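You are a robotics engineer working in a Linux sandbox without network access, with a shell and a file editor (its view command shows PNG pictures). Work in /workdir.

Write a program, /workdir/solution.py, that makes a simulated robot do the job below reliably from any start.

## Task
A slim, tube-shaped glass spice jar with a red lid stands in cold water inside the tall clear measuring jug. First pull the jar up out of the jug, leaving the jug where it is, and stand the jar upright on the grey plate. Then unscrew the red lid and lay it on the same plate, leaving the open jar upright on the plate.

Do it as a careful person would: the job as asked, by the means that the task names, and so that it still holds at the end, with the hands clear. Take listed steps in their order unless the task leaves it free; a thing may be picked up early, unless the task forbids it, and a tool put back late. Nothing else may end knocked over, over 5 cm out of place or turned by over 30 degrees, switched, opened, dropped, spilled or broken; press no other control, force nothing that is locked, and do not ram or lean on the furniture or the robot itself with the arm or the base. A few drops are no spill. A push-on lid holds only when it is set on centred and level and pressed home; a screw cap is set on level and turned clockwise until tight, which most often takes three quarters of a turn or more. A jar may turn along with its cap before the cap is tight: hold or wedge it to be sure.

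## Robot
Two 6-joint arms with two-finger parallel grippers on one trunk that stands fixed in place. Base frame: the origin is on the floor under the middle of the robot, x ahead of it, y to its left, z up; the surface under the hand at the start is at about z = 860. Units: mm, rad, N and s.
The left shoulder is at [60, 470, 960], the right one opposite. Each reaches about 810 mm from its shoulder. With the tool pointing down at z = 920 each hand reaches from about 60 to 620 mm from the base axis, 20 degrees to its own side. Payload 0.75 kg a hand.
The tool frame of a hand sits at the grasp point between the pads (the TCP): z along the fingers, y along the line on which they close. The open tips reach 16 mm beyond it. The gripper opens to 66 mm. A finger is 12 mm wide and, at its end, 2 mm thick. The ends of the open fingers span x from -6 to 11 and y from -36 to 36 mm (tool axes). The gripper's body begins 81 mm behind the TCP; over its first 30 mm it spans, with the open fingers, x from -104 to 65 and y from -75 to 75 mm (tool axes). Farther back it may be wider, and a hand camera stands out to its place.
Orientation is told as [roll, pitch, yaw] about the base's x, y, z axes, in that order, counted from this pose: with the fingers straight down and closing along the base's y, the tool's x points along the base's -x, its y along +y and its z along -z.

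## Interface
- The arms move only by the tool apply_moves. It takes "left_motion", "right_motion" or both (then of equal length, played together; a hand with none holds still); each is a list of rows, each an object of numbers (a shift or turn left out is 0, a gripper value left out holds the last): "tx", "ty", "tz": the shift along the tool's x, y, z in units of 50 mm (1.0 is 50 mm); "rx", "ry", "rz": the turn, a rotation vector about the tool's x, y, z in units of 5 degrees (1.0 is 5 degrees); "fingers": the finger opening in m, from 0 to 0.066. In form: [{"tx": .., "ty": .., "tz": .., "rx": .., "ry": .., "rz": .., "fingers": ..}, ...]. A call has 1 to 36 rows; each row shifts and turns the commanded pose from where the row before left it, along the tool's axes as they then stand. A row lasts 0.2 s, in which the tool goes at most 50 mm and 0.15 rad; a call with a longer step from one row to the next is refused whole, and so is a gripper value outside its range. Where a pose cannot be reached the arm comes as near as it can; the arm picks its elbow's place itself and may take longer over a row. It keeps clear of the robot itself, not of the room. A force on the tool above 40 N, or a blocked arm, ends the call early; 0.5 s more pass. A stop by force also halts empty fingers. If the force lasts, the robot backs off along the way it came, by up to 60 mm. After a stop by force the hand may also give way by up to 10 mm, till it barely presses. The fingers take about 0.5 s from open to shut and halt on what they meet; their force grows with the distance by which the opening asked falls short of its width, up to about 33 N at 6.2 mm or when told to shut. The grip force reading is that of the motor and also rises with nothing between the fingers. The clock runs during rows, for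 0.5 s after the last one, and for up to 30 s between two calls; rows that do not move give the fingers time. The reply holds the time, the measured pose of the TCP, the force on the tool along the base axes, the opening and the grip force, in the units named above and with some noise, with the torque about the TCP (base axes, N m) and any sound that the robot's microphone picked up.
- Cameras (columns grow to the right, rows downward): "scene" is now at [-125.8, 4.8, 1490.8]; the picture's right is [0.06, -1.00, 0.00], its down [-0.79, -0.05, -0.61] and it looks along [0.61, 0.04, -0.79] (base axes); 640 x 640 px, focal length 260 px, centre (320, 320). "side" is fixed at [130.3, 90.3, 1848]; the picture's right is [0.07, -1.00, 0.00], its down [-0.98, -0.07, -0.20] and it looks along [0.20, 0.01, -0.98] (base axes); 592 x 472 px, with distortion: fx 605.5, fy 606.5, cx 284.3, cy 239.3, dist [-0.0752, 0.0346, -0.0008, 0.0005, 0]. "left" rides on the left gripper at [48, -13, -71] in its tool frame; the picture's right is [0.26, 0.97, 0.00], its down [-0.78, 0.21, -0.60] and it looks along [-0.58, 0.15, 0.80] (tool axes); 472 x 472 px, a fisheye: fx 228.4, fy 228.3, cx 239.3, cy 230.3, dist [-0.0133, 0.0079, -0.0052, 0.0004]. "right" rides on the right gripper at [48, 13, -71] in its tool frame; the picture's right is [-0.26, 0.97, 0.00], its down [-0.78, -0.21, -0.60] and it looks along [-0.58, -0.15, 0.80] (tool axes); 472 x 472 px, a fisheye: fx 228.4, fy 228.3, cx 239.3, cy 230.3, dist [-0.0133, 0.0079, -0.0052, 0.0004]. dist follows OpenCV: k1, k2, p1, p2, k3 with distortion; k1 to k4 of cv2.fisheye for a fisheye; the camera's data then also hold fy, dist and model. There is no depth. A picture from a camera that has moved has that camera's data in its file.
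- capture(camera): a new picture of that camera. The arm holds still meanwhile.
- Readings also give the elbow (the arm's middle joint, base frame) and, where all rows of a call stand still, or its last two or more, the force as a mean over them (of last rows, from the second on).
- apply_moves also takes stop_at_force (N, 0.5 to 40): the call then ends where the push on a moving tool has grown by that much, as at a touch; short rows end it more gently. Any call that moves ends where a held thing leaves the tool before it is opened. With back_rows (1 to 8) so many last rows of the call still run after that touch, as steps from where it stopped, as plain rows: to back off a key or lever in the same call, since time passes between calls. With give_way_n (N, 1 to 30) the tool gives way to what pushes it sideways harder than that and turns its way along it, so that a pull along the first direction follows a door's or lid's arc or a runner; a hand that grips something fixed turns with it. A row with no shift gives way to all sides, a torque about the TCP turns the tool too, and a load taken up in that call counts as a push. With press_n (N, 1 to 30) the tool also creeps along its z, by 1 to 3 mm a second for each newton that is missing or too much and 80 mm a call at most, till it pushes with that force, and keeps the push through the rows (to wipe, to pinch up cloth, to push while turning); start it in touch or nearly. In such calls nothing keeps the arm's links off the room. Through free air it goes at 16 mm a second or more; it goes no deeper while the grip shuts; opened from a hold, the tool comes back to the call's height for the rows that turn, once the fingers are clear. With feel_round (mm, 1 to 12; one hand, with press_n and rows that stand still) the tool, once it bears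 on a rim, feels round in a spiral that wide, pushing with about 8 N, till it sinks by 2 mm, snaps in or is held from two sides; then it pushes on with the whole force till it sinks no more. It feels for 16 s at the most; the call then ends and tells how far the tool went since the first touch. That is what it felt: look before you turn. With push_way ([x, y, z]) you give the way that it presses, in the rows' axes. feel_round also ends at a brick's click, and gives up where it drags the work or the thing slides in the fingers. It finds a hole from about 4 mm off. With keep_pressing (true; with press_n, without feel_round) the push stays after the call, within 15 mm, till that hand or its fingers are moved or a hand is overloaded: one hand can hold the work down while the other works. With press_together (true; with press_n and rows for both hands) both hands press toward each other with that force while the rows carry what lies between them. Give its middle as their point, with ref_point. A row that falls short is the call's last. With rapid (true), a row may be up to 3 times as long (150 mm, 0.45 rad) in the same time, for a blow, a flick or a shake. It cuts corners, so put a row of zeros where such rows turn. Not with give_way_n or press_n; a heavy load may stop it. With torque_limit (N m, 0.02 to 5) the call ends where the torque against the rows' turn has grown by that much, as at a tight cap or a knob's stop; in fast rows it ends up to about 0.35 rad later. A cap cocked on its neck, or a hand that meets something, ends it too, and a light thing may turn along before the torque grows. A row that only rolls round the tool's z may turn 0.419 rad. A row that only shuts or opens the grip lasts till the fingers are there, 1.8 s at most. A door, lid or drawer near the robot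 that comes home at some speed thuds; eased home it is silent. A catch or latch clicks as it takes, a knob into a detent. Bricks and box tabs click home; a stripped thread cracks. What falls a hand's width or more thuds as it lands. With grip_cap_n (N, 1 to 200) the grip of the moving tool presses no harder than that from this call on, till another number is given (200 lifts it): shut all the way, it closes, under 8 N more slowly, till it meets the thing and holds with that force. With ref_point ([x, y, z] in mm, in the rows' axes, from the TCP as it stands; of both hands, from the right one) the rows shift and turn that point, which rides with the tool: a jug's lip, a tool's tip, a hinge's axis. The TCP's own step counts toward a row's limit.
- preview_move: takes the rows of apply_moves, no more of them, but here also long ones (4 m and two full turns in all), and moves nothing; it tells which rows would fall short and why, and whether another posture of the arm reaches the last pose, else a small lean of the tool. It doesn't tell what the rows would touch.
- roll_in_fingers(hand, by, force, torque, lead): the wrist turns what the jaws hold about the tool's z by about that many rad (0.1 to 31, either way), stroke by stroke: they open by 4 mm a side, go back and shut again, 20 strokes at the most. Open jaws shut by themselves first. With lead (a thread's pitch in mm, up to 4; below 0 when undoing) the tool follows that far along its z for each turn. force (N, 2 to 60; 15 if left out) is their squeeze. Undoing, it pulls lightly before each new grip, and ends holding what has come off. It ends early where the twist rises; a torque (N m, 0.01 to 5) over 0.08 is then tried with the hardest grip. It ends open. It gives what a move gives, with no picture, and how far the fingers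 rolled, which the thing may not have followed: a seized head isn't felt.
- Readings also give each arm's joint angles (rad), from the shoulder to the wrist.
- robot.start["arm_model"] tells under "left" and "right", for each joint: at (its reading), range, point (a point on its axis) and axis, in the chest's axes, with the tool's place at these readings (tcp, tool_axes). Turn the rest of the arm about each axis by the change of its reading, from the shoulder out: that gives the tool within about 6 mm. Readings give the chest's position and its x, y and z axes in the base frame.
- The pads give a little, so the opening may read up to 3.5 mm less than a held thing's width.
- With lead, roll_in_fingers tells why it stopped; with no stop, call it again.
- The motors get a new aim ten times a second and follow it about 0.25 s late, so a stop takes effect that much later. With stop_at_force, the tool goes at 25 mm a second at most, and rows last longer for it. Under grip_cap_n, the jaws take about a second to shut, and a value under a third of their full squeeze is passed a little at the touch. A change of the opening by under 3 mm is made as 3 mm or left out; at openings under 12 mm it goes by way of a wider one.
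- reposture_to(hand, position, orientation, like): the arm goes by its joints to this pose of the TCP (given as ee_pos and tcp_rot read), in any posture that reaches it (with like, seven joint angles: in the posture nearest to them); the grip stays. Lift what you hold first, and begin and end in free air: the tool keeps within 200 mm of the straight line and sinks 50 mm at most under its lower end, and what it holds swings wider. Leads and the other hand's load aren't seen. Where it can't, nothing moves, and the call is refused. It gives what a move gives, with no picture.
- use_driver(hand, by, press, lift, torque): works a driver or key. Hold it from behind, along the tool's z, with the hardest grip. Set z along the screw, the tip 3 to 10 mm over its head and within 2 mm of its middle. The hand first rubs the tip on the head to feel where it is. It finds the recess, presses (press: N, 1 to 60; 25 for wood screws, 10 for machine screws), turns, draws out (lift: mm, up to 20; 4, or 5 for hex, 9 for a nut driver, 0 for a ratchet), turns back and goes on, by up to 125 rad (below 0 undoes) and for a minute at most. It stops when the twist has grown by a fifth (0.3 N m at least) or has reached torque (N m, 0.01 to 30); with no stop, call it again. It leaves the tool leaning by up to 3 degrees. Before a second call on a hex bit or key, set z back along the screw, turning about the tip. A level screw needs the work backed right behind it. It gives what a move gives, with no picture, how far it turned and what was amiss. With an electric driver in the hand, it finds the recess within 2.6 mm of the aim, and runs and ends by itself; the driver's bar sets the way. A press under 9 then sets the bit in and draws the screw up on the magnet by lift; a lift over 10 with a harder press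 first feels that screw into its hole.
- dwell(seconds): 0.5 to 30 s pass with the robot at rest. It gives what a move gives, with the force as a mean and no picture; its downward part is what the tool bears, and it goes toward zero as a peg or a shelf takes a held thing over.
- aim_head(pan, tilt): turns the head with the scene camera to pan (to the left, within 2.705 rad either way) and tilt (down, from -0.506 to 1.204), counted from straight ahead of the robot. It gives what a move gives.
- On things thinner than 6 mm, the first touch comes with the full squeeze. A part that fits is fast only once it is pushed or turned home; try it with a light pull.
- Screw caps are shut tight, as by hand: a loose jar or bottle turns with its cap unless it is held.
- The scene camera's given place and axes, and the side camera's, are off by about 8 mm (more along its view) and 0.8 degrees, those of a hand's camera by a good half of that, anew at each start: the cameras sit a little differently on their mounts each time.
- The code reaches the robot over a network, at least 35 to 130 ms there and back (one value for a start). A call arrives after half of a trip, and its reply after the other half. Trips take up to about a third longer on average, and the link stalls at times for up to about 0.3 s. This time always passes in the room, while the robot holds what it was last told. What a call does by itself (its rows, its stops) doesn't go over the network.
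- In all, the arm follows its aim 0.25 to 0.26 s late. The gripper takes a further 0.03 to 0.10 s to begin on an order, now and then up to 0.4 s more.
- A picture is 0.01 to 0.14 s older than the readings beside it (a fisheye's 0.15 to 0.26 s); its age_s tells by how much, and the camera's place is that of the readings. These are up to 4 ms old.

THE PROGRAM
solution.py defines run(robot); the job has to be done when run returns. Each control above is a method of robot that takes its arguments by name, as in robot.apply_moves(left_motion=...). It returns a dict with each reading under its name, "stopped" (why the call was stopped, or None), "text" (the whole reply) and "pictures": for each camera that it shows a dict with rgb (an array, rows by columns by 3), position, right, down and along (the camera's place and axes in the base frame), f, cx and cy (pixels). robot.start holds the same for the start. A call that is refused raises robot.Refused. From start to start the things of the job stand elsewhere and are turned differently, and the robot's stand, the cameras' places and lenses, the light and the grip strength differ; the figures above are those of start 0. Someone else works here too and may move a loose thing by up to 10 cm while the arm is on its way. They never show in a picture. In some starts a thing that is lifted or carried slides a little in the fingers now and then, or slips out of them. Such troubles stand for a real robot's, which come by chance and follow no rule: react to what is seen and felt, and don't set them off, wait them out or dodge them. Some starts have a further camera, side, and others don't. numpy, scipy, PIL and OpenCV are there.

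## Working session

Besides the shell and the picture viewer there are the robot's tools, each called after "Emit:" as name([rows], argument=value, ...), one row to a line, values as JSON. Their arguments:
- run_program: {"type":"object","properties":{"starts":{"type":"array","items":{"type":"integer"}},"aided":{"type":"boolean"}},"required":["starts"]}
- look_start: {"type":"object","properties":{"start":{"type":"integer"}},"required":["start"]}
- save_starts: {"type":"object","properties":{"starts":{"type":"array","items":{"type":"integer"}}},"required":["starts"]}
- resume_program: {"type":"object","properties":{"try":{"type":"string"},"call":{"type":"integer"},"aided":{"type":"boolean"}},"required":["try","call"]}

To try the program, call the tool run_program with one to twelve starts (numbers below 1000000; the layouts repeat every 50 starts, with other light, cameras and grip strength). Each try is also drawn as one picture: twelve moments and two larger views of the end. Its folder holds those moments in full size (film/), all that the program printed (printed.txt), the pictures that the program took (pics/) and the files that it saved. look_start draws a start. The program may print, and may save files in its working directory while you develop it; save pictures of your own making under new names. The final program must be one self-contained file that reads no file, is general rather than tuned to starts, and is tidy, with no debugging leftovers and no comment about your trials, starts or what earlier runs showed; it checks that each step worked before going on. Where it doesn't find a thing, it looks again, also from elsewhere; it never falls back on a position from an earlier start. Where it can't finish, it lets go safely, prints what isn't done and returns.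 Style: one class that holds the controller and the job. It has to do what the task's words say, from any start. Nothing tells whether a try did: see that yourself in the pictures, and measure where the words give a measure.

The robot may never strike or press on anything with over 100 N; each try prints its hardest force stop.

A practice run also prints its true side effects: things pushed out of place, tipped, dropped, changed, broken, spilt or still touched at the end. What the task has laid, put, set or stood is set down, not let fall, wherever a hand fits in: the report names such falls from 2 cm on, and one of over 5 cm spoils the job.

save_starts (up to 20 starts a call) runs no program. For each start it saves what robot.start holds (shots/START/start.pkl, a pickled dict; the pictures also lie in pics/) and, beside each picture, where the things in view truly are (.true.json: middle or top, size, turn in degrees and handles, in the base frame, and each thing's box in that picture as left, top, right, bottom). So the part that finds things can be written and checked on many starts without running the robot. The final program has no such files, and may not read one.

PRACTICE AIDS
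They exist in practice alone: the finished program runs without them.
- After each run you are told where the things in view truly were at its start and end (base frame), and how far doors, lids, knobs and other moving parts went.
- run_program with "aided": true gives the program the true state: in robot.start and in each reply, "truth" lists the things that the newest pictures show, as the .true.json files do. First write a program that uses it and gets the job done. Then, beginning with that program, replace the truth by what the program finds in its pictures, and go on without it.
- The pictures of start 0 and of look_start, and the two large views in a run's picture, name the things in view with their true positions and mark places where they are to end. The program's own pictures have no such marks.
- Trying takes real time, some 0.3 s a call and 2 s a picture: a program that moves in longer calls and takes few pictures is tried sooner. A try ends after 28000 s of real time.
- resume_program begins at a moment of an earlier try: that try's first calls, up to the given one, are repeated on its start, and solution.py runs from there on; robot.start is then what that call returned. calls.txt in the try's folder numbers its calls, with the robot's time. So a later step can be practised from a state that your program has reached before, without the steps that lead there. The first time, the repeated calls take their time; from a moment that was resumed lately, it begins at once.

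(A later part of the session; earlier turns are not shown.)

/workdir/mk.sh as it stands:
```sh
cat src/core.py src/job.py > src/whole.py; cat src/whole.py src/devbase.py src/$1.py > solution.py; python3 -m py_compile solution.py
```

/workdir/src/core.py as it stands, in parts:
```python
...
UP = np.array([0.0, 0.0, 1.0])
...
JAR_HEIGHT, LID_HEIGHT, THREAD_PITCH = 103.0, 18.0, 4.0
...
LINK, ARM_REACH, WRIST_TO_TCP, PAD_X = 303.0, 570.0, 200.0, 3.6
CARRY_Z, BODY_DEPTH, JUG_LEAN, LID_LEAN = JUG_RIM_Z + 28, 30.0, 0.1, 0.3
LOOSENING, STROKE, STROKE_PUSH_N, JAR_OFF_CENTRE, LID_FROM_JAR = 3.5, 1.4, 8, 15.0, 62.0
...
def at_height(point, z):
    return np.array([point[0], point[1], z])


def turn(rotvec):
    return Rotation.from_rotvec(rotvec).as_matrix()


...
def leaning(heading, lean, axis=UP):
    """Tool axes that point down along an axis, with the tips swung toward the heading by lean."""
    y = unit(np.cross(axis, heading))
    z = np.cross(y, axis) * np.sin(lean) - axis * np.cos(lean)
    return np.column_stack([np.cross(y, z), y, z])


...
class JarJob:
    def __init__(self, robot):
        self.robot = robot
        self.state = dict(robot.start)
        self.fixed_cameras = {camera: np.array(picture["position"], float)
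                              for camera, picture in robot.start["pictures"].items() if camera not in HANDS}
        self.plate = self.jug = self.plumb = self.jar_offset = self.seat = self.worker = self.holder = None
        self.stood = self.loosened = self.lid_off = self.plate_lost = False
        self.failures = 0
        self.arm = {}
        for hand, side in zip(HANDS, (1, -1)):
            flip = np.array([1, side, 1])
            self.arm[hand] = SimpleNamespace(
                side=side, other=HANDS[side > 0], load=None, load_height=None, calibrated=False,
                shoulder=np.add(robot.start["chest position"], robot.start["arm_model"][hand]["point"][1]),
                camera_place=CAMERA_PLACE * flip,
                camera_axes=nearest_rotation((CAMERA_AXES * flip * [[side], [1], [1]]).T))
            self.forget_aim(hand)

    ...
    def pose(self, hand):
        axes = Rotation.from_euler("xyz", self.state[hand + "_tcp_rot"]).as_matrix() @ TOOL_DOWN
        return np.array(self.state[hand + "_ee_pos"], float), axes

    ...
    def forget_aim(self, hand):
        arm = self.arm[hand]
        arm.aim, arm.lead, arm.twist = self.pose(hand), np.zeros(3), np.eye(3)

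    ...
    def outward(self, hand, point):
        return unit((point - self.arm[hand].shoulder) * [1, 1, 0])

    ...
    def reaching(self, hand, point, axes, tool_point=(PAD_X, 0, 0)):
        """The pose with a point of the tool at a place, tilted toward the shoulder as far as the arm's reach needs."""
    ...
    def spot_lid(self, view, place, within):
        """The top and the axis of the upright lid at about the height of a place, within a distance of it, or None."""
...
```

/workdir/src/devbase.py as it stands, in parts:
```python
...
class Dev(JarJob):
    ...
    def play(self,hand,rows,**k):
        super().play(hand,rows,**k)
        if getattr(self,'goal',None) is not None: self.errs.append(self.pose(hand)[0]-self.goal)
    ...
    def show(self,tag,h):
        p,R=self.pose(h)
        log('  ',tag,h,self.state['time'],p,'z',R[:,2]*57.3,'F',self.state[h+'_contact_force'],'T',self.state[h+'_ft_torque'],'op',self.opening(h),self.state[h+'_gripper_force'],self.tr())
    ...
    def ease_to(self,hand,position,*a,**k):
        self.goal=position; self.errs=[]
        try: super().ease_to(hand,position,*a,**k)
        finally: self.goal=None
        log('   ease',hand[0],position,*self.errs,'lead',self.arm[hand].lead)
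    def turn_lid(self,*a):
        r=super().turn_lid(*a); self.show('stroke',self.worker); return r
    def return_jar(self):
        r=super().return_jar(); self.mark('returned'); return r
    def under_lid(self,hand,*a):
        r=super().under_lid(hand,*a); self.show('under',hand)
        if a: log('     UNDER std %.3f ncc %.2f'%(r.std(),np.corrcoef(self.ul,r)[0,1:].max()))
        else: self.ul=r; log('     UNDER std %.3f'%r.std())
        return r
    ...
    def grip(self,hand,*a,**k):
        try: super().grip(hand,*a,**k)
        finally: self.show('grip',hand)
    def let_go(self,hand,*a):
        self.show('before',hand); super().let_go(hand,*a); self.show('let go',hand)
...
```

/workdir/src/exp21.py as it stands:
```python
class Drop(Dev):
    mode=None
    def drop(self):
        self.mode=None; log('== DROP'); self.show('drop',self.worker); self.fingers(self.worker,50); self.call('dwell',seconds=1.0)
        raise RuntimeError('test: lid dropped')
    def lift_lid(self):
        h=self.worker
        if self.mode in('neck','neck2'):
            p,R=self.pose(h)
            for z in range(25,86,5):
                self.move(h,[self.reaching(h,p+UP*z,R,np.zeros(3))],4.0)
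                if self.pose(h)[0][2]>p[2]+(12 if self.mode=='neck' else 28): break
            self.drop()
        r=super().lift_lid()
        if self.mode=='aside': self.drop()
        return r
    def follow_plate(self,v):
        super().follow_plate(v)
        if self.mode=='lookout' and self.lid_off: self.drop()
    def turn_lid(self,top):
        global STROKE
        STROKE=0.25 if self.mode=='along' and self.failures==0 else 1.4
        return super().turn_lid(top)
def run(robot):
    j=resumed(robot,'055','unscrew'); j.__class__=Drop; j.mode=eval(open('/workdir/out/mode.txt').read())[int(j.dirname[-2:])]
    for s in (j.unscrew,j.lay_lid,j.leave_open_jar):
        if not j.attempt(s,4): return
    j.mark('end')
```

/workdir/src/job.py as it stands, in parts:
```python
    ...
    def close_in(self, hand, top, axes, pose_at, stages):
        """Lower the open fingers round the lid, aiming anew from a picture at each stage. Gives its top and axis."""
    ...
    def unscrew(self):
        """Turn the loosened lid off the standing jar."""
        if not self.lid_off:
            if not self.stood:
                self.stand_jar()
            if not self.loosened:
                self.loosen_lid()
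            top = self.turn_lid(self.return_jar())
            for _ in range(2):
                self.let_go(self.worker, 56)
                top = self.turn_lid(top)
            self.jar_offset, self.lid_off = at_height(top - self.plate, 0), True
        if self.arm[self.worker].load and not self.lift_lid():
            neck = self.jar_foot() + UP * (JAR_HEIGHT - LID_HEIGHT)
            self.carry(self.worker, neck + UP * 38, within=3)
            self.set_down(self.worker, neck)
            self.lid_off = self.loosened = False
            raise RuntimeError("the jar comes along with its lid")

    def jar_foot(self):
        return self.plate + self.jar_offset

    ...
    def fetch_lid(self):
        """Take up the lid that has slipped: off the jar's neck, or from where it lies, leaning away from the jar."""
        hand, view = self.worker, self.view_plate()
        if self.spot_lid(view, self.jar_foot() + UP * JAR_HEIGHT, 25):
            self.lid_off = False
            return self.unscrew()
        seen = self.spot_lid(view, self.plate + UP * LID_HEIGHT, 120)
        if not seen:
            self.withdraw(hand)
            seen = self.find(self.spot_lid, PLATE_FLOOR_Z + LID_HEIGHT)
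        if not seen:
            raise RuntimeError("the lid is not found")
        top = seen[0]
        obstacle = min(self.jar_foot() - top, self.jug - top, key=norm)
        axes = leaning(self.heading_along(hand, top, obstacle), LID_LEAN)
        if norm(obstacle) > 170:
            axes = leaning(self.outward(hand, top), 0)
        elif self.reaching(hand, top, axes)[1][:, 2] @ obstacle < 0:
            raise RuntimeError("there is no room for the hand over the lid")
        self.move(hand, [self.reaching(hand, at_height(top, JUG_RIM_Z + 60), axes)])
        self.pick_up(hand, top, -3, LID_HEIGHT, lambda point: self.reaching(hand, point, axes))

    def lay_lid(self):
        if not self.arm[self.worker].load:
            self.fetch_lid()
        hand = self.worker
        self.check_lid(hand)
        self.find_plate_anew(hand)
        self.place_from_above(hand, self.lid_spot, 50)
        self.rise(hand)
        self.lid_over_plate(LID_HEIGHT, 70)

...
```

Emit:
resume_program(try="055_start120416", call=117, aided=true)

```text
start 120416: the program ran to its end; ended at 379 s after 130 calls; force stops 0; side effects: none; picture: runs/060_start120416/film.png
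truly, at the start (base frame, mm): saffron jar middle [390.0, 134.0, 914.0], turned -90.0 degrees; side plate middle [373.0, -119.0, 870.0], turned 8.0 degrees; lid middle [390.0, 134.0, 958.0], turned -90.0 degrees; measuring jug middle [405.0, 134.0, 932.0], turned 0.0 degrees; dish of chopped pistachios middle [600.0, 300.0, 875.0], turned -90.0 degrees; utensil drawer middle [463.0, 160.0, 742.0], slid to 0.0 (shut 0.0, open 340.0); pestle middle [580.0, 434.0, 879.0], turned -82.0 degrees; pinch bowl middle [663.0, 89.0, 881.0], turned -90.0 degrees; ramekin of semolina middle [720.0, 310.0, 883.0], turned -90.0 degrees; fluted ramekin middle [737.0, 120.0, 879.0], turned -90.0 degrees
truly, at the end (base frame, mm): saffron jar middle [394.0, -112.0, 916.0], turned -129.0 degrees; side plate middle [374.0, -119.0, 870.0], turned 10.0 degrees; measuring jug middle [405.0, 134.0, 932.0], turned 0.0 degrees; lid middle [347.0, -147.0, 875.0], turned -106.0 degrees; pestle middle [580.0, 434.0, 879.0], turned -82.0 degrees; dish of chopped pistachios middle [600.0, 300.0, 875.0], turned -90.0 degrees
truly, parts that move: utensil drawer slides from 0 (shut) to 340 (open) mm: 0 at the start, 0 to 0 on the way, 0 at the end; linen drawer slides from 0 (shut) to 340 (open) mm: 0 at the start, 0 to 0 on the way, 0 at the end
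Trouble in unscrew: test: lid dropped
```

Emit:
resume_program(try="055_start120619", call=112, aided=true)

```text
start 120619: the program ran to its end; ended at 370 s after 134 calls; force stops 0; side effects: none; picture: runs/061_start120619/film.png
truly, at the start (base frame, mm): saffron jar middle [408.0, 150.0, 914.0], turned -90.0 degrees; side plate middle [380.0, -232.0, 870.0], turned -89.0 degrees; lid middle [408.0, 150.0, 958.0], turned -90.0 degrees; measuring jug middle [423.0, 150.0, 932.0], turned 0.0 degrees; dish of chopped pistachios middle [650.0, 250.0, 875.0], turned -90.0 degrees; pestle middle [598.0, 450.0, 879.0], turned -82.0 degrees; utensil drawer middle [513.0, 110.0, 742.0], slid to 0.0 (shut 0.0, open 340.0)
truly, at the end (base frame, mm): saffron jar middle [389.0, -219.0, 916.0], turned -154.0 degrees; side plate middle [378.0, -232.0, 870.0], turned -89.0 degrees; lid middle [345.0, -266.0, 875.0], turned -136.0 degrees; measuring jug middle [423.0, 150.0, 932.0], turned 0.0 degrees; pestle middle [598.0, 450.0, 879.0], turned -82.0 degrees
truly, parts that move: utensil drawer slides from 0 (shut) to 340 (open) mm: 0 at the start, 0 to 0 on the way, 0 at the end; linen drawer slides from 0 (shut) to 340 (open) mm: 0 at the start, 0 to 0 on the way, 0 at the end
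Trouble in lay_lid: test: lid dropped
```

```bash
cd /workdir && for d in runs/056_* runs/057_* runs/058_* runs/059_*; do echo == $d; grep -h "MARK\|DROP\|UNFIN\|UNDER\|stroke\|grip \|let go\|under\|drop " $d/log.txt | sed -E 's/z \[.*op/op/' | cut -c1-200; done
```

```text
== runs/056_start110405
== MARK unscrew call 112 t 173.9
   grip right 182.1 [ 198.5  -61.2 1025.4] op 41.3 33.1 rel 200 lid [ 200  -65 1047] t2 y81 | jar [ 199  -66 1000] t2 y-119
   let go left 183.3 [206.4 -64.7 971. ] op 66.0 0.0 rel 200 lid [ 200  -65 1045] t2 y81 | jar [199 -66 998] t2 y-119
   let go right 220.5 [ 443.3 -241.8  941.8] op 66.0 0.1 rel 199 lid [ 439 -243  963] t0 y6 | jar [ 439 -243  916] t0 y167
== MARK returned call 149 t 225.7
   grip right 235.4 [ 440.9 -242.6  972.9] op 38.0 32.3 rel 199 lid [ 440 -244  963] t1 y6 | jar [ 439 -243  916] t1 y167
   stroke right 239.1 [ 442.3 -242.2  973. ] op 38.0 33.2 rel 210 lid [ 441 -244  963] t1 y20 | jar [ 441 -243  916] t1 y170
   let go right 241.1 [ 442.1 -242.   973.1] op 55.9 0.0 rel 210 lid [ 440 -243  963] t0 y20 | jar [ 440 -243  916] t0 y170
   grip right 249.0 [ 441.7 -242.2  972.5] op 37.4 33.0 rel 210 lid [ 440 -244  963] t1 y20 | jar [ 440 -243  916] t1 y170
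   stroke right 252.6 [ 443.  -241.6  972.3] op 37.4 32.8 rel 223 lid [ 442 -243  963] t1 y35 | jar [ 441 -243  916] t1 y172
   let go right 254.6 [ 442.7 -241.3  972.5] op 56.4 0.0 rel 222 lid [ 441 -243  963] t0 y35 | jar [ 441 -243  916] t0 y173
   grip right 263.0 [ 442.4 -242.4  972.8] op 38.0 32.5 rel 222 lid [ 441 -244  963] t1 y35 | jar [ 441 -243  916] t1 y173
   stroke right 266.6 [ 443.7 -243.2  972.7] op 38.0 33.2 rel 232 lid [ 443 -244  963] t1 y49 | jar [ 443 -244  916] t1 y177
   under right 266.6 [ 443.7 -243.2  972.7] op 38.0 33.2 rel 232 lid [ 443 -244  963] t1 y49 | jar [ 443 -244  916] t1 y177
     UNDER std 0.108
   under right 274.6 [ 388.7 -274.6 1021.5] op 38.0 32.3 rel 232 lid [ 388 -276 1012] t3 y49 | jar [ 385 -277  965] t3 y177
     UNDER std 0.109 ncc 0.91
   let go right 293.3 [ 443.2 -242.5  973.1] op 66.0 0.0 rel 231 lid [ 440 -245  963] t0 y41 | jar [ 440 -245  916] t0 y170
UNFINISHED unscrew RuntimeError('the jar comes along with its lid') unscrew < f
== MARK unscrew_again call 202 t 302.3
   grip right 315.9 [ 441.1 -243.7  937.6] op 41.6 32.8 rel 231 lid [ 440 -245  963] t0 y41 | jar [ 440 -245  916] t0 y170
   grip left 342.9 [207.1 -62.8 973.3] op 40.3 32.9 rel 232 lid [ 199  -63 1051] t0 y116 | jar [ 199  -63 1004] t0 y-116
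   let go right 344.1 [ 198.4  -59.6 1025.2] op 59.5 0.1 rel 232 lid [ 199  -62 1050] t0 y119 | jar [ 199  -62 1003] t0 y-113
   let go right 349.4 [ 197.3  -58.6 1067.2] op 55.6 0.1 rel 232 lid [ 199  -62 1050] t0 y119 | jar [ 198  -63 1003] t0 y-113
   grip right 363.0 [ 198.6  -61.8 1056.5] op 37.7 33.4 rel 232 lid [ 198  -63 1048] t0 y119 | jar [ 198  -63 1001] t0 y-113
   let go right 371.8 [ 197.4  -63.2 1056.5] op 65.5 0.1 rel 73 lid [ 199  -65 1047] t2 y-40 | jar [ 198  -64 1000] t2 y-113
   grip right 383.0 [ 197.4  -60.6 1026.5] op 42.1 33.0 rel 72 lid [ 199  -65 1047] t2 y-40 | jar [198 -64 999] t2 y-112
   let go left 384.2 [206.5 -64.4 968.5] op 65.5 0.0 rel 73 lid [ 199  -65 1045] t1 y-40 | jar [198 -64 998] t1 y-113
   let go right 421.6 [ 445.1 -240.1  943.4] op 66.0 0.0 rel 72 lid [ 443 -242  964] t0 y-115 | jar [ 443 -242  916] t0 y173
== MARK returned call 278 t 426.8
   grip right 437.0 [ 444.2 -243.3  972.8] op 37.4 33.3 rel 73 lid [ 443 -244  964] t2 y-114 | jar [ 443 -243  916] t1 y173
   stroke right 440.6 [ 445.5 -240.2  971.6] op 37.4 33.0 rel 150 lid [ 445 -242  964] t2 y-35 | jar [ 444 -242  916] t1 y175
   let go right 442.4 [ 445.5 -239.7  972.1] op 56.4 0.2 rel 151 lid [ 443 -242  964] t0 y-34 | jar [ 443 -242  916] t0 y175
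   grip right 452.0 [ 444.8 -242.   973.8] op 37.2 32.7 rel 149 lid [ 443 -243  964] t0 y-36 | jar [ 443 -242  916] t0 y175
   stroke right 455.6 [ 445.8 -239.6  973.3] op 37.2 33.1 rel 220 lid [ 446 -242  964] t3 y43 | jar [ 446 -242  916] t0 y-177
   let go right 457.2 [ 445.5 -239.2  974.1] op 56.4 0.1 rel 220 lid [ 446 -242  964] t0 y43 | jar [ 446 -242  916] t0 y-177
   grip right 467.2 [ 447.7 -240.7  977.1] op 37.7 32.9 rel 220 lid [ 447 -242  964] t0 y43 | jar [ 446 -242  916] t0 y-177
   stroke right 470.8 [ 446.5 -239.   976.7] op 37.7 33.2 rel 287 lid [ 447 -240  964] t3 y123 | jar [ 448 -240  916] t1 y-164
   under right 470.8 [ 446.5 -239.   976.7] op 37.7 33.2 rel 287 lid [ 447 -240  964] t3 y123 | jar [ 448 -240  916] t1 y-164
     UNDER std 0.116
   under right 478.9 [ 394.2 -272.  1021.7] op 37.7 33.1 rel 286 lid [ 394 -273 1009] t1 y123 | jar [ 449 -240  916] t0 y-163
     UNDER std 0.024 ncc 0.19
== MARK lay_lid call 307 t 478.9
   let go right 507.3 [ 391.2 -271.5  886.6] op 49.7 0.1 rel 246 lid [ 392 -272  875] t0 y83 | jar [ 449 -240  916] t0 y-163
== MARK leave_open_jar call 335 t 513.3
== MARK end call 339 t 520.2
== runs/057_start121028
== MARK unscrew call 90 t 137.1
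   grip left 146.6 [ 198.3   64.1 1028. ] op 41.6 32.9 rel 195 lid [ 197   60 1047] t2 y36 | jar [ 197   59 1000] t2 y-159
   let go right 147.8 [177.5  66.9 982.3] op 66.1 0.1 rel 195 lid [ 196   61 1046] t1 y36 | jar [196  60 999] t1 y-159
   let go left 185.5 [410.1  31.1 942.7] op 65.8 0.1 rel 195 lid [410  25 963] t0 y90 | jar [410  25 916] t0 y-105
== MARK returned call 128 t 190.8
   grip left 206.3 [409.2  28.8 968.2] op 37.4 33.1 rel 195 lid [408  24 963] t1 y90 | jar [409  25 916] t1 y-105
   stroke left 209.9 [411.1  27.8 967.5] op 37.4 32.6 rel 204 lid [410  23 963] t0 y104 | jar [410  23 916] t0 y-100
   let go left 211.0 [410.8  28.2 958.4] op 56.3 0.1 rel 204 lid [410  23 963] t0 y104 | jar [410  23 916] t0 y-100
   grip left 225.6 [410.3  27.4 971.2] op 38.1 32.6 rel 204 lid [409  23 963] t0 y104 | jar [410  23 916] t0 y-100
   stroke left 229.2 [411.1  25.4 970.9] op 38.1 32.1 rel 212 lid [410  21 963] t1 y118 | jar [410  21 916] t1 y-94
   let go left 230.3 [409.7  27.1 956.1] op 56.0 0.1 rel 213 lid [409  21 963] t0 y119 | jar [409  21 916] t0 y-94
   grip left 240.2 [409.8  24.8 968.9] op 37.4 33.0 rel 212 lid [409  20 963] t1 y118 | jar [409  20 916] t1 y-94
   stroke left 243.7 [410.9  24.1 968.7] op 37.4 32.5 rel 227 lid [410  19 963] t1 y133 | jar [410  19 916] t1 y-94
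   under left 243.7 [410.9  24.1 968.7] op 37.4 32.5 rel 227 lid [410  19 963] t1 y133 | jar [410  19 916] t1 y-94
     UNDER std 0.100
   under left 251.6 [ 372.5   73.7 1003.5] op 37.4 33.5 rel 226 lid [371  69 998] t4 y133 | jar [370  72 951] t4 y-93
     UNDER std 0.102 ncc 0.95
   let go left 269.7 [407.3  26.  965.3] op 66.1 0.1 rel 227 lid [407  22 963] t0 y126 | jar [407  22 916] t0 y-101
UNFINISHED unscrew RuntimeError('the jar comes along with its lid') unscrew < f
== MARK unscrew_again call 186 t 278.8
   grip left 294.1 [410.3  23.8 933.6] op 40.9 32.3 rel 227 lid [408  21 963] t0 y126 | jar [408  22 916] t0 y-101
   grip right 322.0 [176.2  63.9 983.8] op 40.9 33.1 rel 226 lid [ 198   58 1050] t1 y73 | jar [ 198   59 1003] t1 y-153
   let go left 323.0 [ 198.7   61.  1020.2] op 60.2 0.1 rel 226 lid [ 198   59 1049] t1 y73 | jar [ 198   59 1002] t1 y-153
   let go left 330.9 [ 198.2   59.3 1066.3] op 56.0 0.1 rel 226 lid [ 197   60 1049] t1 y73 | jar [ 198   60 1002] t1 y-153
   grip left 342.1 [ 199.    67.1 1060. ] op 38.1 33.4 rel 226 lid [ 197   61 1048] t1 y73 | jar [ 198   61 1001] t1 y-153
   let go left 350.1 [ 197.7   67.8 1058.9] op 66.1 0.0 rel 66 lid [ 196   62 1047] t1 y-87 | jar [197  61 999] t1 y-153
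   grip left 366.0 [ 197.    66.8 1025.4] op 41.3 32.7 rel 65 lid [ 195   63 1046] t1 y-87 | jar [196  62 999] t1 y-152
   let go right 367.1 [174.6  66.2 979.5] op 66.1 0.0 rel 66 lid [ 194   62 1045] t1 y-87 | jar [195  62 998] t1 y-153
   let go left 404.3 [407.8  33.1 942.8] op 66.1 0.0 rel 66 lid [407  30 964] t0 y-34 | jar [407  30 916] t0 y-100
== MARK returned call 265 t 409.8
   grip left 425.6 [404.3  33.5 968.4] op 37.8 32.8 rel 65 lid [403  30 964] t2 y-35 | jar [405  30 917] t1 y-100
   stroke left 429.2 [408.7  33.  967. ] op 37.8 32.6 rel 142 lid [407  28 964] t1 y44 | jar [406  29 916] t1 y-98
   let go left 430.4 [407.1  32.8 948.3] op 56.0 0.0 rel 142 lid [406  29 964] t0 y44 | jar [406  30 916] t0 y-98
   grip left 440.8 [405.4  33.5 970.6] op 38.1 33.1 rel 142 lid [405  29 964] t1 y44 | jar [406  29 916] t0 y-98
   stroke left 444.4 [408.2  34.9 969.6] op 38.1 33.0 rel 219 lid [406  30 964] t2 y122 | jar [406  29 916] t0 y-97
   let go left 445.6 [406.2  35.  949.6] op 56.0 0.0 rel 220 lid [406  30 964] t0 y123 | jar [406  29 916] t0 y-97
   grip left 458.8 [404.3  33.3 971.6] op 38.1 32.8 rel 221 lid [404  29 964] t3 y124 | jar [405  29 916] t1 y-97
   stroke left 462.3 [405.1  32.6 970.9] op 38.1 32.9 rel 298 lid [403  27 964] t3 y-157 | jar [404  28 917] t2 y-95
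   under left 462.3 [405.1  32.6 970.9] op 38.1 32.9 rel 298 lid [403  27 964] t3 y-157 | jar [404  28 917] t2 y-95
     UNDER std 0.115
   under left 472.6 [ 368.1   79.3 1023.1] op 38.1 33.1 rel 298 lid [ 366   75 1016] t5 y-157 | jar [404  30 916] t1 y-95
     UNDER std 0.014 ncc 0.12
== MARK lay_lid call 300 t 472.6
   let go left 502.1 [365.7  76.9 882.8] op 50.0 0.1 rel 256 lid [360  70 875] t0 y165 | jar [404  31 916] t0 y-91
== MARK leave_open_jar call 329 t 508.0
== MARK end call 333 t 515.1
== runs/058_start120113
== MARK unscrew call 111 t 183.8
   grip right 191.7 [ 198.6  -59.2 1024.5] op 41.0 33.7 rel 198 lid [ 202  -67 1048] t2 y73 | jar [ 200  -66 1001] t2 y-125
   let go left 192.9 [211.3 -64.4 968.8] op 66.0 0.0 rel 198 lid [ 202  -67 1046] t2 y73 | jar [ 200  -66 1000] t2 y-125
   let go right 235.1 [ 472.  -239.3  939.7] op 66.0 0.1 rel 198 lid [ 472 -240  963] t0 y-3 | jar [ 472 -240  916] t0 y159
== MARK returned call 150 t 240.3
   grip right 252.3 [ 471.4 -238.3  970. ] op 37.9 33.7 rel 198 lid [ 472 -242  963] t1 y-3 | jar [ 472 -241  917] t1 y159
   stroke right 255.9 [ 475.6 -235.5  968.6] op 37.9 32.8 rel 263 lid [ 476 -237  964] t3 y77 | jar [ 474 -237  917] t3 y174
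   let go right 257.2 [ 474.8 -236.4  952.8] op 55.9 0.1 rel 263 lid [ 472 -237  964] t0 y77 | jar [ 472 -237  916] t0 y174
   grip right 266.9 [ 472.2 -235.8  975.1] op 37.9 33.2 rel 263 lid [ 471 -239  964] t1 y77 | jar [ 471 -238  916] t1 y174
   stroke right 270.5 [ 473.6 -234.8  973.6] op 37.9 32.6 rel 342 lid [ 473 -237  965] t5 y157 | jar [ 472 -237  916] t1 y175
   let go right 271.7 [ 473.4 -235.1  957. ] op 55.9 0.0 rel 340 lid [ 472 -237  964] t0 y156 | jar [ 472 -237  916] t0 y176
   grip right 285.9 [ 473.5 -235.4  969.6] op 37.7 32.9 rel 341 lid [ 472 -238  965] t1 y156 | jar [ 472 -238  916] t0 y175
   stroke right 289.5 [ 476.  -234.5  967.3] op 37.9 33.4 rel 58 lid [ 476 -237  965] t5 y-124 | jar [ 474 -237  917] t2 y178
== DROP
   drop right 294.6 [ 474.  -234.6  983.4] op 37.9 33.2 rel 58 lid [ 474 -237  981] t7 y-123 | jar [ 472 -238  916] t0 y179
UNFINISHED unscrew RuntimeError('test: lid dropped') drop < lift_lid < unscrew < f
== MARK unscrew_again call 189 t 307.6
== MARK lay_lid call 189 t 307.6
== MARK returned call 194 t 315.2
   grip right 328.4 [ 474.1 -235.6  971.9] op 38.2 32.6 rel 56 lid [ 473 -238  966] t11 y-125 | jar [ 472 -238  916] t0 y179
   stroke right 332.0 [ 475.5 -232.4  967.5] op 38.2 33.1 rel 66 lid [ 474 -235  964] t0 y-47 | jar [ 475 -235  916] t0 y-113
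   let go right 333.3 [ 475.2 -234.9  951.9] op 56.2 0.0 rel 67 lid [ 475 -235  964] t0 y-46 | jar [ 475 -235  916] t0 y-113
   grip right 344.5 [ 475.1 -232.8  973. ] op 37.7 32.7 rel 67 lid [ 475 -236  964] t1 y-46 | jar [ 475 -235  916] t1 y-113
   stroke right 348.1 [ 475.9 -234.2  971.3] op 37.7 33.3 rel 67 lid [ 476 -236  964] t3 y34 | jar [ 473 -236  917] t3 y-33
   let go right 349.3 [ 475.6 -233.6  955.6] op 55.7 0.1 rel 66 lid [ 470 -236  964] t0 y34 | jar [ 470 -236  916] t0 y-32
   grip right 361.1 [ 470.7 -234.2  970.2] op 37.2 32.9 rel 67 lid [ 470 -237  964] t1 y34 | jar [ 470 -236  916] t1 y-33
   stroke right 364.7 [ 472.6 -234.2  968.2] op 37.2 33.0 rel 67 lid [ 472 -236  964] t4 y115 | jar [ 469 -235  917] t4 y48
   under right 364.7 [ 472.6 -234.2  968.2] op 37.2 33.0 rel 67 lid [ 472 -236  964] t4 y115 | jar [ 469 -235  917] t4 y48
     UNDER std 0.107
   under right 372.9 [ 419.9 -263.6 1008.6] op 37.2 32.4 rel 66 lid [ 419 -266 1005] t7 y115 | jar [ 413 -266  957] t7 y49
     UNDER std 0.113 ncc 0.91
   let go right 391.9 [ 469.8 -235.5  969.7] op 66.0 0.0 rel 67 lid [ 462 -239  964] t0 y75 | jar [ 462 -239  916] t0 y8
UNFINISHED lay_lid RuntimeError('the jar comes along with its lid') unscrew < fetch_lid < lay_lid < f
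== MARK lay_lid_again call 251 t 401.2
   grip right 418.1 [ 465.7 -236.4  935.4] op 41.3 32.8 rel 67 lid [ 462 -240  964] t0 y75 | jar [ 462 -240  916] t0 y8
   grip left 447.5 [211.2 -60.8 969.1] op 40.8 32.2 rel 66 lid [ 201  -65 1050] t1 y150 | jar [ 201  -64 1003] t1 y84
   let go right 448.7 [ 197.8  -55.9 1021.2] op 60.0 0.1 rel 66 lid [ 201  -65 1049] t1 y150 | jar [ 200  -65 1002] t1 y84
   let go right 454.1 [ 199.2  -57.9 1067.3] op 56.2 0.1 rel 66 lid [ 201  -66 1049] t1 y150 | jar [ 200  -65 1002] t1 y84
   grip right 465.2 [ 198.5  -61.5 1057.4] op 37.9 33.5 rel 66 lid [ 200  -67 1048] t1 y150 | jar [ 200  -66 1000] t1 y84
UNFINISHED lay_lid RuntimeError('stopped in row 24 (right hand): the held thing left the tool; the commanded pose is now the measured one') play < play < move < move < loosen_lid < unscrew < fetch_lid
== MARK lay_lid_again call 296 t 480.8
UNFINISHED lay_lid RuntimeError('the lid is not found') fetch_lid < lay_lid < f
== MARK lay_lid_again call 308 t 497.4
UNFINISHED lay_lid RuntimeError('the lid is not found') fetch_lid < lay_lid < f
== runs/059_start120214
== MARK unscrew call 114 t 184.7
   grip right 194.9 [ 194.2  -59.8 1031.8] op 42.0 32.7 rel 202 lid [ 194  -59 1051] t3 y62 | jar [ 197  -59 1004] t3 y-140
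   let go left 196.1 [185.4 -70.6 991.5] op 66.1 0.1 rel 202 lid [ 194  -59 1050] t3 y62 | jar [ 197  -60 1003] t3 y-140
   let go right 234.5 [ 472.6 -128.7  942. ] op 66.1 0.0 rel 202 lid [ 471 -130  963] t0 y-4 | jar [ 471 -130  916] t0 y154
== MARK returned call 152 t 240.0
   grip right 253.1 [ 469.8 -134.7  970.5] op 37.7 33.0 rel 202 lid [ 472 -130  963] t1 y-4 | jar [ 472 -130  916] t1 y154
   stroke right 256.7 [ 471.8 -132.8  975.1] op 37.7 32.7 rel 268 lid [ 471 -128  964] t3 y76 | jar [ 473 -129  917] t3 y168
   let go right 257.9 [ 471.  -135.1  955.4] op 55.7 0.1 rel 268 lid [ 476 -129  964] t0 y76 | jar [ 476 -129  916] t0 y168
   grip right 270.9 [ 474.  -134.2  971.9] op 37.4 32.6 rel 267 lid [ 476 -129  964] t0 y76 | jar [ 476 -129  916] t0 y169
   stroke right 274.5 [ 479.1 -133.6  976.4] op 37.4 32.7 rel 338 lid [ 478 -128  964] t2 y155 | jar [ 478 -129  916] t0 y177
   let go right 275.7 [ 476.8 -136.1  953.3] op 55.4 0.1 rel 338 lid [ 479 -129  964] t0 y155 | jar [ 478 -129  916] t0 y177
   grip right 287.3 [ 477.5 -134.4  968.5] op 37.4 32.5 rel 337 lid [ 479 -129  964] t1 y154 | jar [ 478 -129  916] t0 y177
   stroke right 291.1 [ 482.3 -132.8  972.4] op 37.4 33.0 rel 43 lid [ 481 -128  964] t1 y-127 | jar [ 481 -128  916] t0 y-170
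== DROP
   drop right 300.1 [ 480.9 -133.6 1006.4] op 37.4 32.6 rel 42 lid [ 480 -130  997] t5 y-127 | jar [ 479 -130  916] t0 y-169
UNFINISHED unscrew RuntimeError('test: lid dropped') drop < lift_lid < unscrew < f
== MARK unscrew_again call 193 t 313.9
== MARK lay_lid call 193 t 313.9
== MARK returned call 198 t 321.9
   grip right 335.4 [ 478.3 -135.   972.8] op 37.4 33.3 rel 41 lid [ 479 -130  964] t0 y-128 | jar [ 479 -130  916] t0 y-169
   stroke right 339.0 [ 480.9 -132.   976.8] op 37.4 33.2 rel 44 lid [ 480 -128  964] t0 y-49 | jar [ 480 -127  916] t0 y-93
   let go right 340.2 [ 479.7 -134.   953.9] op 56.3 0.1 rel 43 lid [ 480 -127  964] t0 y-49 | jar [ 480 -127  916] t0 y-92
   grip right 351.8 [ 478.8 -132.5  967.8] op 37.7 32.8 rel 43 lid [ 480 -128  964] t0 y-49 | jar [ 480 -128  916] t0 y-92
   stroke right 355.4 [ 485.8 -134.5  971.9] op 37.7 32.9 rel 43 lid [ 485 -130  964] t2 y30 | jar [ 485 -131  916] t2 y-13
   let go right 356.6 [ 481.7 -132.1  951.7] op 55.7 0.0 rel 44 lid [ 484 -132  964] t0 y31 | jar [ 484 -132  916] t0 y-13
   grip right 379.1 [ 482.5 -139.9  971.6] op 37.7 32.9 rel 44 lid [ 484 -135  964] t0 y22 | jar [ 484 -135  916] t0 y-22
   stroke right 382.7 [ 485.1 -138.3  975.6] op 37.7 33.0 rel 43 lid [ 484 -133  964] t0 y101 | jar [ 484 -133  916] t0 y58
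   under right 382.7 [ 485.1 -138.3  975.6] op 37.7 33.0 rel 44 lid [ 484 -133  964] t0 y102 | jar [ 484 -133  916] t0 y58
     UNDER std 0.095
   under right 392.0 [ 435.1 -174.2 1012.6] op 37.7 33.1 rel 44 lid [ 434 -171 1000] t5 y102 | jar [ 431 -174  953] t5 y58
     UNDER std 0.106 ncc 0.90
   let go right 410.7 [ 482.8 -140.1  970.4] op 65.5 0.0 rel 43 lid [ 485 -138  964] t0 y62 | jar [ 485 -138  916] t0 y19
UNFINISHED lay_lid RuntimeError('the jar comes along with its lid') unscrew < fetch_lid < lay_lid < f
== MARK lay_lid_again call 258 t 419.9
   grip right 438.4 [ 487.6 -139.   935.8] op 41.8 33.0 rel 43 lid [ 485 -138  964] t0 y62 | jar [ 485 -138  916] t0 y19
   grip left 470.1 [182.7 -60.3 989.5] op 40.9 33.4 rel 43 lid [ 198  -56 1049] t2 y129 | jar [ 198  -58 1002] t2 y86
   let go right 471.3 [ 197.3  -58.8 1021.5] op 60.0 0.1 rel 44 lid [ 197  -57 1048] t2 y129 | jar [ 198  -58 1001] t2 y85
   let go right 479.7 [ 200.2  -58.2 1069.5] op 56.0 0.0 rel 44 lid [ 197  -58 1048] t2 y129 | jar [ 198  -59 1001] t2 y85
   grip right 493.2 [ 197.4  -62.7 1058.9] op 37.7 33.0 rel 44 lid [ 197  -57 1047] t2 y129 | jar [ 198  -59 1000] t2 y85
UNFINISHED lay_lid RuntimeError('stopped in row 30 (right hand): the held thing left the tool; the commanded pose is now the measured one') play < play < move < move < loosen_lid < unscrew < fetch_lid
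== MARK lay_lid_again call 306 t 511.3
UNFINISHED lay_lid RuntimeError('the lid is not found') fetch_lid < lay_lid < f
== MARK lay_lid_again call 322 t 533.8
UNFINISHED lay_lid RuntimeError('the lid is not found') fetch_lid < lay_lid < f
```

```bash
cd /workdir && for d in runs/058_* runs/059_*; do echo == $d; grep -n -A14 "grip right 465.2\|grip right 493.2" $d/log.txt | cut -c1-260; done; tail -25 runs/059_*/calls.txt | cut -c1-200
```

```text
== runs/058_start120113
161:   grip right 465.2 [ 198.5  -61.5 1057.4] z [ -0.3  -0.2 -57.3] F [-3.4, -5.2, 0.9] T [0.43, -0.23, 0.01] op 37.9 33.5 rel 66 lid [ 200  -67 1048] t1 y150 | jar [ 200  -66 1000] t1 y84
162-   STOP 291 stopped in row 24 (right hand): the held thing left the tool; the commanded pose is now the measured one
163-UNFINISHED lay_lid RuntimeError('stopped in row 24 (right hand): the held thing left the tool; the commanded pose is now the measured one') play < play < move < move < loosen_lid < unscrew < fetch_lid < lay_lid < f
164-   rise right 473.8 [ 201.4  -63.3 1056.8] z [ -0.2  -0.8 -57.3] F [-0.8, -4.6, -2.8] T [0.27, 0.0, 0.06] op 45.8 0.2 rel 65 lid [ 196  -44 1044] t5 y-150 | jar [197 -48 997] t5 y145
165-== MARK lay_lid_again call 296 t 480.8
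166-   settle r [ 441.4 -254.  1107. ] [-0.2 -0.8  3.1] lead [ 0.2  0.8 -3.1]
167-  look #28 right rel 65 lid [ 196  -44 1043] t5 y-150 | jar [196 -48 996] t5 y145
168-     plate right [ 461.  -243.6  867. ] [0.9, 0.19, 0.0, 0.13] true [457.0, -247.0, 870.0]
169-  look #29 scene rel 65 lid [ 196  -44 1043] t5 y-150 | jar [196 -48 996] t5 y145
170-     red scene [278.1 -46.9 881.9] [0. 0.] -> [267.1 -45.5 897.5] [-12.1 -19.5] 0.43
171-  look #30 side rel 65 lid [ 196  -44 1043] t5 y-150 | jar [196 -48 996] t5 y145
172-     red side [114.8 -27.6 884.9] [0. 0.] -> [117.6 -30.  900.1] [-3.   9.4] 0.48
173-   settle r [ 432.4 -127.8 1151.4] [-1.1  1.   0.7] lead [ 1.4 -0.1 -3.8]
174-  look #31 right rel 65 lid [ 196  -44 1043] t5 y-150 | jar [196 -48 996] t5 y145
175-     red right [ 718.1 -264.3  881.9] [0. 0.] -> [ 718.1 -264.3  881.9] [0. 0.] 0.00
== runs/059_start120214
166:   grip right 493.2 [ 197.4  -62.7 1058.9] z [ -0.2  -0.4 -57.3] F [-2.0, -1.5, 2.4] T [0.12, -0.15, -0.05] op 37.7 33.0 rel 44 lid [ 197  -57 1047] t2 y129 | jar [ 198  -59 1000] t2 y85
167-   STOP 301 stopped in row 30 (right hand): the held thing left the tool; the commanded pose is now the measured one
168-UNFINISHED lay_lid RuntimeError('stopped in row 30 (right hand): the held thing left the tool; the commanded pose is now the measured one') play < play < move < move < loosen_lid < unscrew < fetch_lid < lay_lid < f
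169-   rise right 502.9 [ 204.8  -66.7 1058.4] z [  0.4  -1.3 -57.3] F [-0.8, -5.0, -1.7] T [0.2, -0.04, 0.05] op 46.1 0.1 rel 13 lid [ 182  -51 1044] t5 y169 | jar [185 -54 997] t5 y156
170-== MARK lay_lid_again call 306 t 511.3
171-   settle r [ 420.8 -163.5 1107.4] [-2.3  0.2  4.4] lead [ 2.3 -0.2 -4.4]
172-  look #29 right rel 13 lid [ 182  -50 1043] t5 y169 | jar [185 -53 996] t5 y156
173-     plate right [ 449.6 -137.4  864.9] [0.93, 0.04, 0.0, 0.0] true [460.0, -139.0, 870.0]
174-  look #30 scene rel 13 lid [ 182  -50 1043] t5 y169 | jar [185 -53 996] t5 y156
175-  look #31 side rel 13 lid [ 182  -50 1043] t5 y169 | jar [185 -53 996] t5 y156
176-   settle r [ 342.7 -217.6 1150. ] [ 1.  -2.6 -0.1] lead [ 1.3  2.4 -4.3]
177-  look #32 right rel 13 lid [ 182  -50 1042] t5 y169 | jar [185 -53 995] t5 y156
178-     red right [118.1  -2.2 889. ] [0. 0.] -> [120.8  -3.8 887.2] [-42.5 -15.4] 0.60
179-   settle r [ 432.4 -127.8 1151.4] [-1.4 -0.4  1.7] lead [ 2.7  2.9 -6. ]
180-  look #33 right rel 13 lid [ 182  -50 1042] t5 y169 | jar [184 -53 995] t5 y156
317 527.9 s apply_moves
318 527.9 s capture
319 530.4 s apply_moves
320 532.0 s dwell
321 532.8 s apply_moves
322 533.8 s apply_moves
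323 537.2 s apply_moves
324 537.3 s capture
325 539.9 s apply_moves
326 540.0 s capture
327 540.1 s capture
328 541.0 s apply_moves
329 543.8 s apply_moves
330 543.9 s capture
331 545.5 s apply_moves
332 549.9 s apply_moves
333 550.0 s capture
334 552.8 s apply_moves
335 553.7 s apply_moves
336 557.5 s apply_moves
337 557.6 s capture
338 560.0 s apply_moves
339 561.6 s dwell
340 562.4 s apply_moves
341 563.4 s apply_moves
```

```bash
cd /workdir && python3 - <<'E'
s=open('src/job.py').read()
def rep(a,b):
    global s
    assert s.count(a)==1,(s.count(a),a)
    s=s.replace(a,b)
a=s.index('    def turn_lid(self'); b=s.index('    def under_lid(')
s=s[:a]+'''    def grip_lid(self, top, turn_to_come):
        """Grip the lid of the standing jar, rolled back by half of the turn to come. Gives the lid's top."""
        def pose_at(top):
            heading = turn(UP * -turn_to_come / 2) @ self.outward(hand, top)
            return self.reaching(hand, top - UP * 7, leaning(heading, lean), (PAD_X, 0, 9))

        hand = self.worker
        for lean in np.arange(LID_LEAN, 0.8, 0.02):
            if pose_at(top + UP * 10)[1][2, 2] < 0.001 - np.cos(lean):
                break
        stages = [(65, 5, 56), (20, 2, 56)] if self.pose(hand)[0][2] > top[2] + 40 else [(20, 2, 56)]
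        top, _ = self.close_in(hand, top, [UP], pose_at, stages)
        self.ease_to(hand, *pose_at(top))
        self.grip(hand, top, UP, LID_HEIGHT)
        self.jar_offset = at_height(top - self.plate, 0)
        return top

    def turn_lid(self, top, strokes):
        """Turn the loose lid round its axis, stroke by stroke. A light push keeps the jar from turning along."""
        hand = self.worker
        for stroke in strokes:
            if self.arm[hand].load:
                self.let_go(hand, 56)
            top = self.grip_lid(top, stroke)
            (position, axes), spoke = self.arm[hand].aim, self.pose(hand)[0] - top
            spins = [turn(UP * angle) for angle in np.linspace(0, stroke, 15)]
            rows = self.rows(hand, [(position - spoke + spin @ spoke, spin @ axes) for spin in spins], 10.0)
            self.play(hand, rows, press_n=STROKE_PUSH_N, push_way=(-axes[2]).tolist())
            self.forget_aim(hand)

'''+s[b:]
rep('''            top = self.turn_lid(self.return_jar())
            for _ in range(2):
                self.let_go(self.worker, 56)
                top = self.turn_lid(top)
            self.jar_offset, self.lid_off = at_height(top - self.plate, 0), True
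''','''            self.turn_lid(self.return_jar(), [-STROKE / 2] * bool(self.catches) + [STROKE] * 3)
            self.lid_off = True
''')
rep('''            self.lid_off = self.loosened = False
''','''            self.catches += 1
            self.lid_off, self.loosened = False, self.catches % 2 == 1
''')
rep('''        if self.spot_lid(view, self.jar_foot() + UP * JAR_HEIGHT, 25):
            self.lid_off = False
            return self.unscrew()
''','''        seen = self.spot_lid(view, self.jar_foot() + UP * JAR_HEIGHT, 25)
        if seen:
            self.grip_lid(seen[0], 0)
            return self.unscrew()
''')
rep('''        if not self.arm[self.worker].load:
            self.fetch_lid()
''','''        if not self.lid_off:
            self.unscrew()
        if not self.arm[self.worker].load:
            self.fetch_lid()
''')
open('src/job.py','w').write(s)
s=open('src/core.py').read()
rep('self.failures = 0\n','self.failures = self.catches = 0\n')
open('src/core.py','w').write(s)
s=open('src/devbase.py').read()
rep('''    def turn_lid(self,*a):
        r=super().turn_lid(*a); self.show('stroke',self.worker); return r
''','''    def turn_lid(self,*a):
        r=super().turn_lid(*a); self.show('stroke',self.worker); return r
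    catches=0
''')
open('src/devbase.py','w').write(s)
s=open('src/exp21.py').read()
rep('''    def turn_lid(self,top):
        global STROKE
        STROKE=0.25 if self.mode=='along' and self.failures==0 else 1.4
        return super().turn_lid(top)
''','''    def turn_lid(self,top,strokes):
        return super().turn_lid(top,[0.25] if self.mode=='along' and self.failures==0 else strokes)
''')
open('src/exp21.py','w').write(s)
E
sh mk.sh exp21
```

```text
(no output)
```

Emit:
resume_program(try="055_start120113", call=111, aided=true)

```text
start 120113: the program ran to its end; ended at 372 s after 126 calls; force stops 0; side effects: none; picture: runs/062_start120113/film.png
truly, at the start (base frame, mm): saffron jar middle [461.0, 150.0, 914.0], turned -90.0 degrees; side plate middle [457.0, -247.0, 870.0], turned 143.0 degrees; lid middle [461.0, 150.0, 958.0], turned -90.0 degrees; measuring jug middle [476.0, 150.0, 932.0], turned 0.0 degrees
truly, at the end (base frame, mm): saffron jar middle [475.0, -237.0, 916.0], turned -171.0 degrees; side plate middle [457.0, -248.0, 870.0], turned 144.0 degrees; lid middle [415.0, -268.0, 875.0], turned -117.0 degrees; measuring jug middle [476.0, 150.0, 932.0], turned 0.0 degrees
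truly, parts that move: linen drawer slides from 0 (shut) to 340 (open) mm: 0 at the start, 0 to 0 on the way, 0 at the end; utensil drawer slides from 0 (shut) to 340 (open) mm: 0 at the start, 0 to 0 on the way, 0 at the end
Trouble in unscrew: test: lid dropped
```

Emit:
resume_program(try="055_start120214", call=114, aided=true)

```text
start 120214: the program ran to its end; ended at 402 s after 132 calls; force stops 0; side effects: none; picture: runs/063_start120214/film.png
truly, at the start (base frame, mm): saffron jar middle [490.0, 260.0, 914.0], turned -90.0 degrees; side plate middle [460.0, -139.0, 870.0], turned 96.0 degrees; lid middle [490.0, 260.0, 958.0], turned -90.0 degrees; measuring jug middle [505.0, 260.0, 932.0], turned 0.0 degrees
truly, at the end (base frame, mm): saffron jar middle [476.0, -128.0, 916.0], turned -173.0 degrees; side plate middle [460.0, -139.0, 870.0], turned 96.0 degrees; measuring jug middle [505.0, 260.0, 932.0], turned 0.0 degrees; lid middle [479.0, -125.0, 969.0], turned -120.0 degrees
truly, parts that move: utensil drawer slides from 0 (shut) to 340 (open) mm: 0 at the start, 0 to 0 on the way, 0 at the end
Trouble in unscrew: test: lid dropped
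Trouble in lay_lid: the lid is not where it was
Trouble in lay_lid: the lid is not where it was
Trouble in lay_lid: the lid is not where it was
Trouble in lay_lid: the lid is not where it was
```

Emit:
resume_program(try="055_start120822", call=116, aided=true)

```text
start 120822: the program ran to its end; ended at 655 s after 284 calls; force stops 0; side effects: none; picture: runs/064_start120822/film.png
truly, at the start (base frame, mm): saffron jar middle [410.0, 150.0, 914.0], turned -90.0 degrees; side plate middle [401.0, -50.0, 870.0], turned -74.0 degrees; lid middle [410.0, 150.0, 958.0], turned -90.0 degrees; measuring jug middle [425.0, 150.0, 932.0], turned 0.0 degrees; dish of chopped pistachios middle [650.0, 250.0, 875.0], turned -90.0 degrees; utensil drawer middle [513.0, 110.0, 742.0], slid to 0.0 (shut 0.0, open 340.0)
truly, at the end (base frame, mm): saffron jar middle [413.0, -42.0, 916.0], turned -152.0 degrees; side plate middle [401.0, -50.0, 870.0], turned -74.0 degrees; measuring jug middle [425.0, 150.0, 932.0], turned 0.0 degrees; pestle middle [600.0, 450.0, 879.0], turned -82.0 degrees
truly, parts that move: utensil drawer slides from 0 (shut) to 340 (open) mm: 0 at the start, 0 to 0 on the way, 0 at the end
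Trouble in unscrew: test: lid dropped
Trouble in lay_lid: the lid is not found
Trouble in lay_lid: the lid is not found
Trouble in lay_lid: the lid is not found
Trouble in lay_lid: the lid is not found
```

```bash
cd /workdir && for d in runs/062_* runs/063_* runs/064_*; do echo == $d; grep -h -A200 "DROP" $d/log.txt | grep "MARK\|DROP\|UNFIN\|ncc\|stroke\|grip \|let go\|drop "  | sed -E 's/z \[.*op/op/' | cut -c1-170; done
```

```text
== runs/062_start120113
== DROP
   drop right 291.0 [ 474.1 -234.2  981.9] op 37.7 32.8 rel 50 lid [ 474 -236  978] t5 y-122 | jar [ 475 -235  916] t0 y-172
UNFINISHED unscrew RuntimeError('test: lid dropped') drop < lift_lid < unscrew < f
== MARK unscrew_again call 188 t 304.4
== MARK lay_lid call 188 t 304.4
   grip right 325.0 [ 475.7 -233.3  974.9] op 38.6 33.1 rel 52 lid [ 473 -237  967] t18 y-119 | jar [ 475 -236  916] t0 y-171
     UNDER std 0.025 ncc 0.24
   let go right 359.0 [ 415.4 -262.   886.1] op 49.2 0.0 rel 54 lid [ 416 -267  875] t0 y-117 | jar [ 475 -237  916] t0 y-171
== MARK leave_open_jar call 233 t 365.0
== MARK end call 237 t 372.2
== runs/063_start120214
== DROP
   drop right 304.7 [ 478.8 -129.6 1001. ] op 37.4 33.0 rel 48 lid [ 478 -126  993] t6 y-125 | jar [ 476 -128  916] t0 y-173
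UNFINISHED unscrew RuntimeError('test: lid dropped') drop < lift_lid < unscrew < f
== MARK unscrew_again call 196 t 318.1
== MARK lay_lid call 196 t 318.1
UNFINISHED lay_lid RuntimeError('the lid is not where it was') close_in < grip_lid < fetch_lid < lay_lid < f
== MARK lay_lid_again call 209 t 340.1
UNFINISHED lay_lid RuntimeError('the lid is not where it was') close_in < grip_lid < fetch_lid < lay_lid < f
== MARK lay_lid_again call 223 t 363.0
UNFINISHED lay_lid RuntimeError('the lid is not where it was') close_in < grip_lid < fetch_lid < lay_lid < f
== MARK lay_lid_again call 235 t 383.2
UNFINISHED lay_lid RuntimeError('the lid is not where it was') close_in < grip_lid < fetch_lid < lay_lid < f
== runs/064_start120822
== DROP
   drop right 296.2 [ 416.1  -36.6 1003.7] op 37.9 33.0 rel 54 lid [417 -38 997] t3 y-98 | jar [413 -42 916] t0 y-152
UNFINISHED unscrew RuntimeError('test: lid dropped') drop < lift_lid < unscrew < f
== MARK unscrew_again call 195 t 309.7
== MARK lay_lid call 195 t 309.7
UNFINISHED lay_lid RuntimeError('the lid is not found') fetch_lid < lay_lid < f
== MARK lay_lid_again call 251 t 406.6
UNFINISHED lay_lid RuntimeError('the lid is not found') fetch_lid < lay_lid < f
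== MARK lay_lid_again call 302 t 491.8
UNFINISHED lay_lid RuntimeError('the lid is not found') fetch_lid < lay_lid < f
== MARK lay_lid_again call 351 t 573.7
UNFINISHED lay_lid RuntimeError('the lid is not found') fetch_lid < lay_lid < f
```

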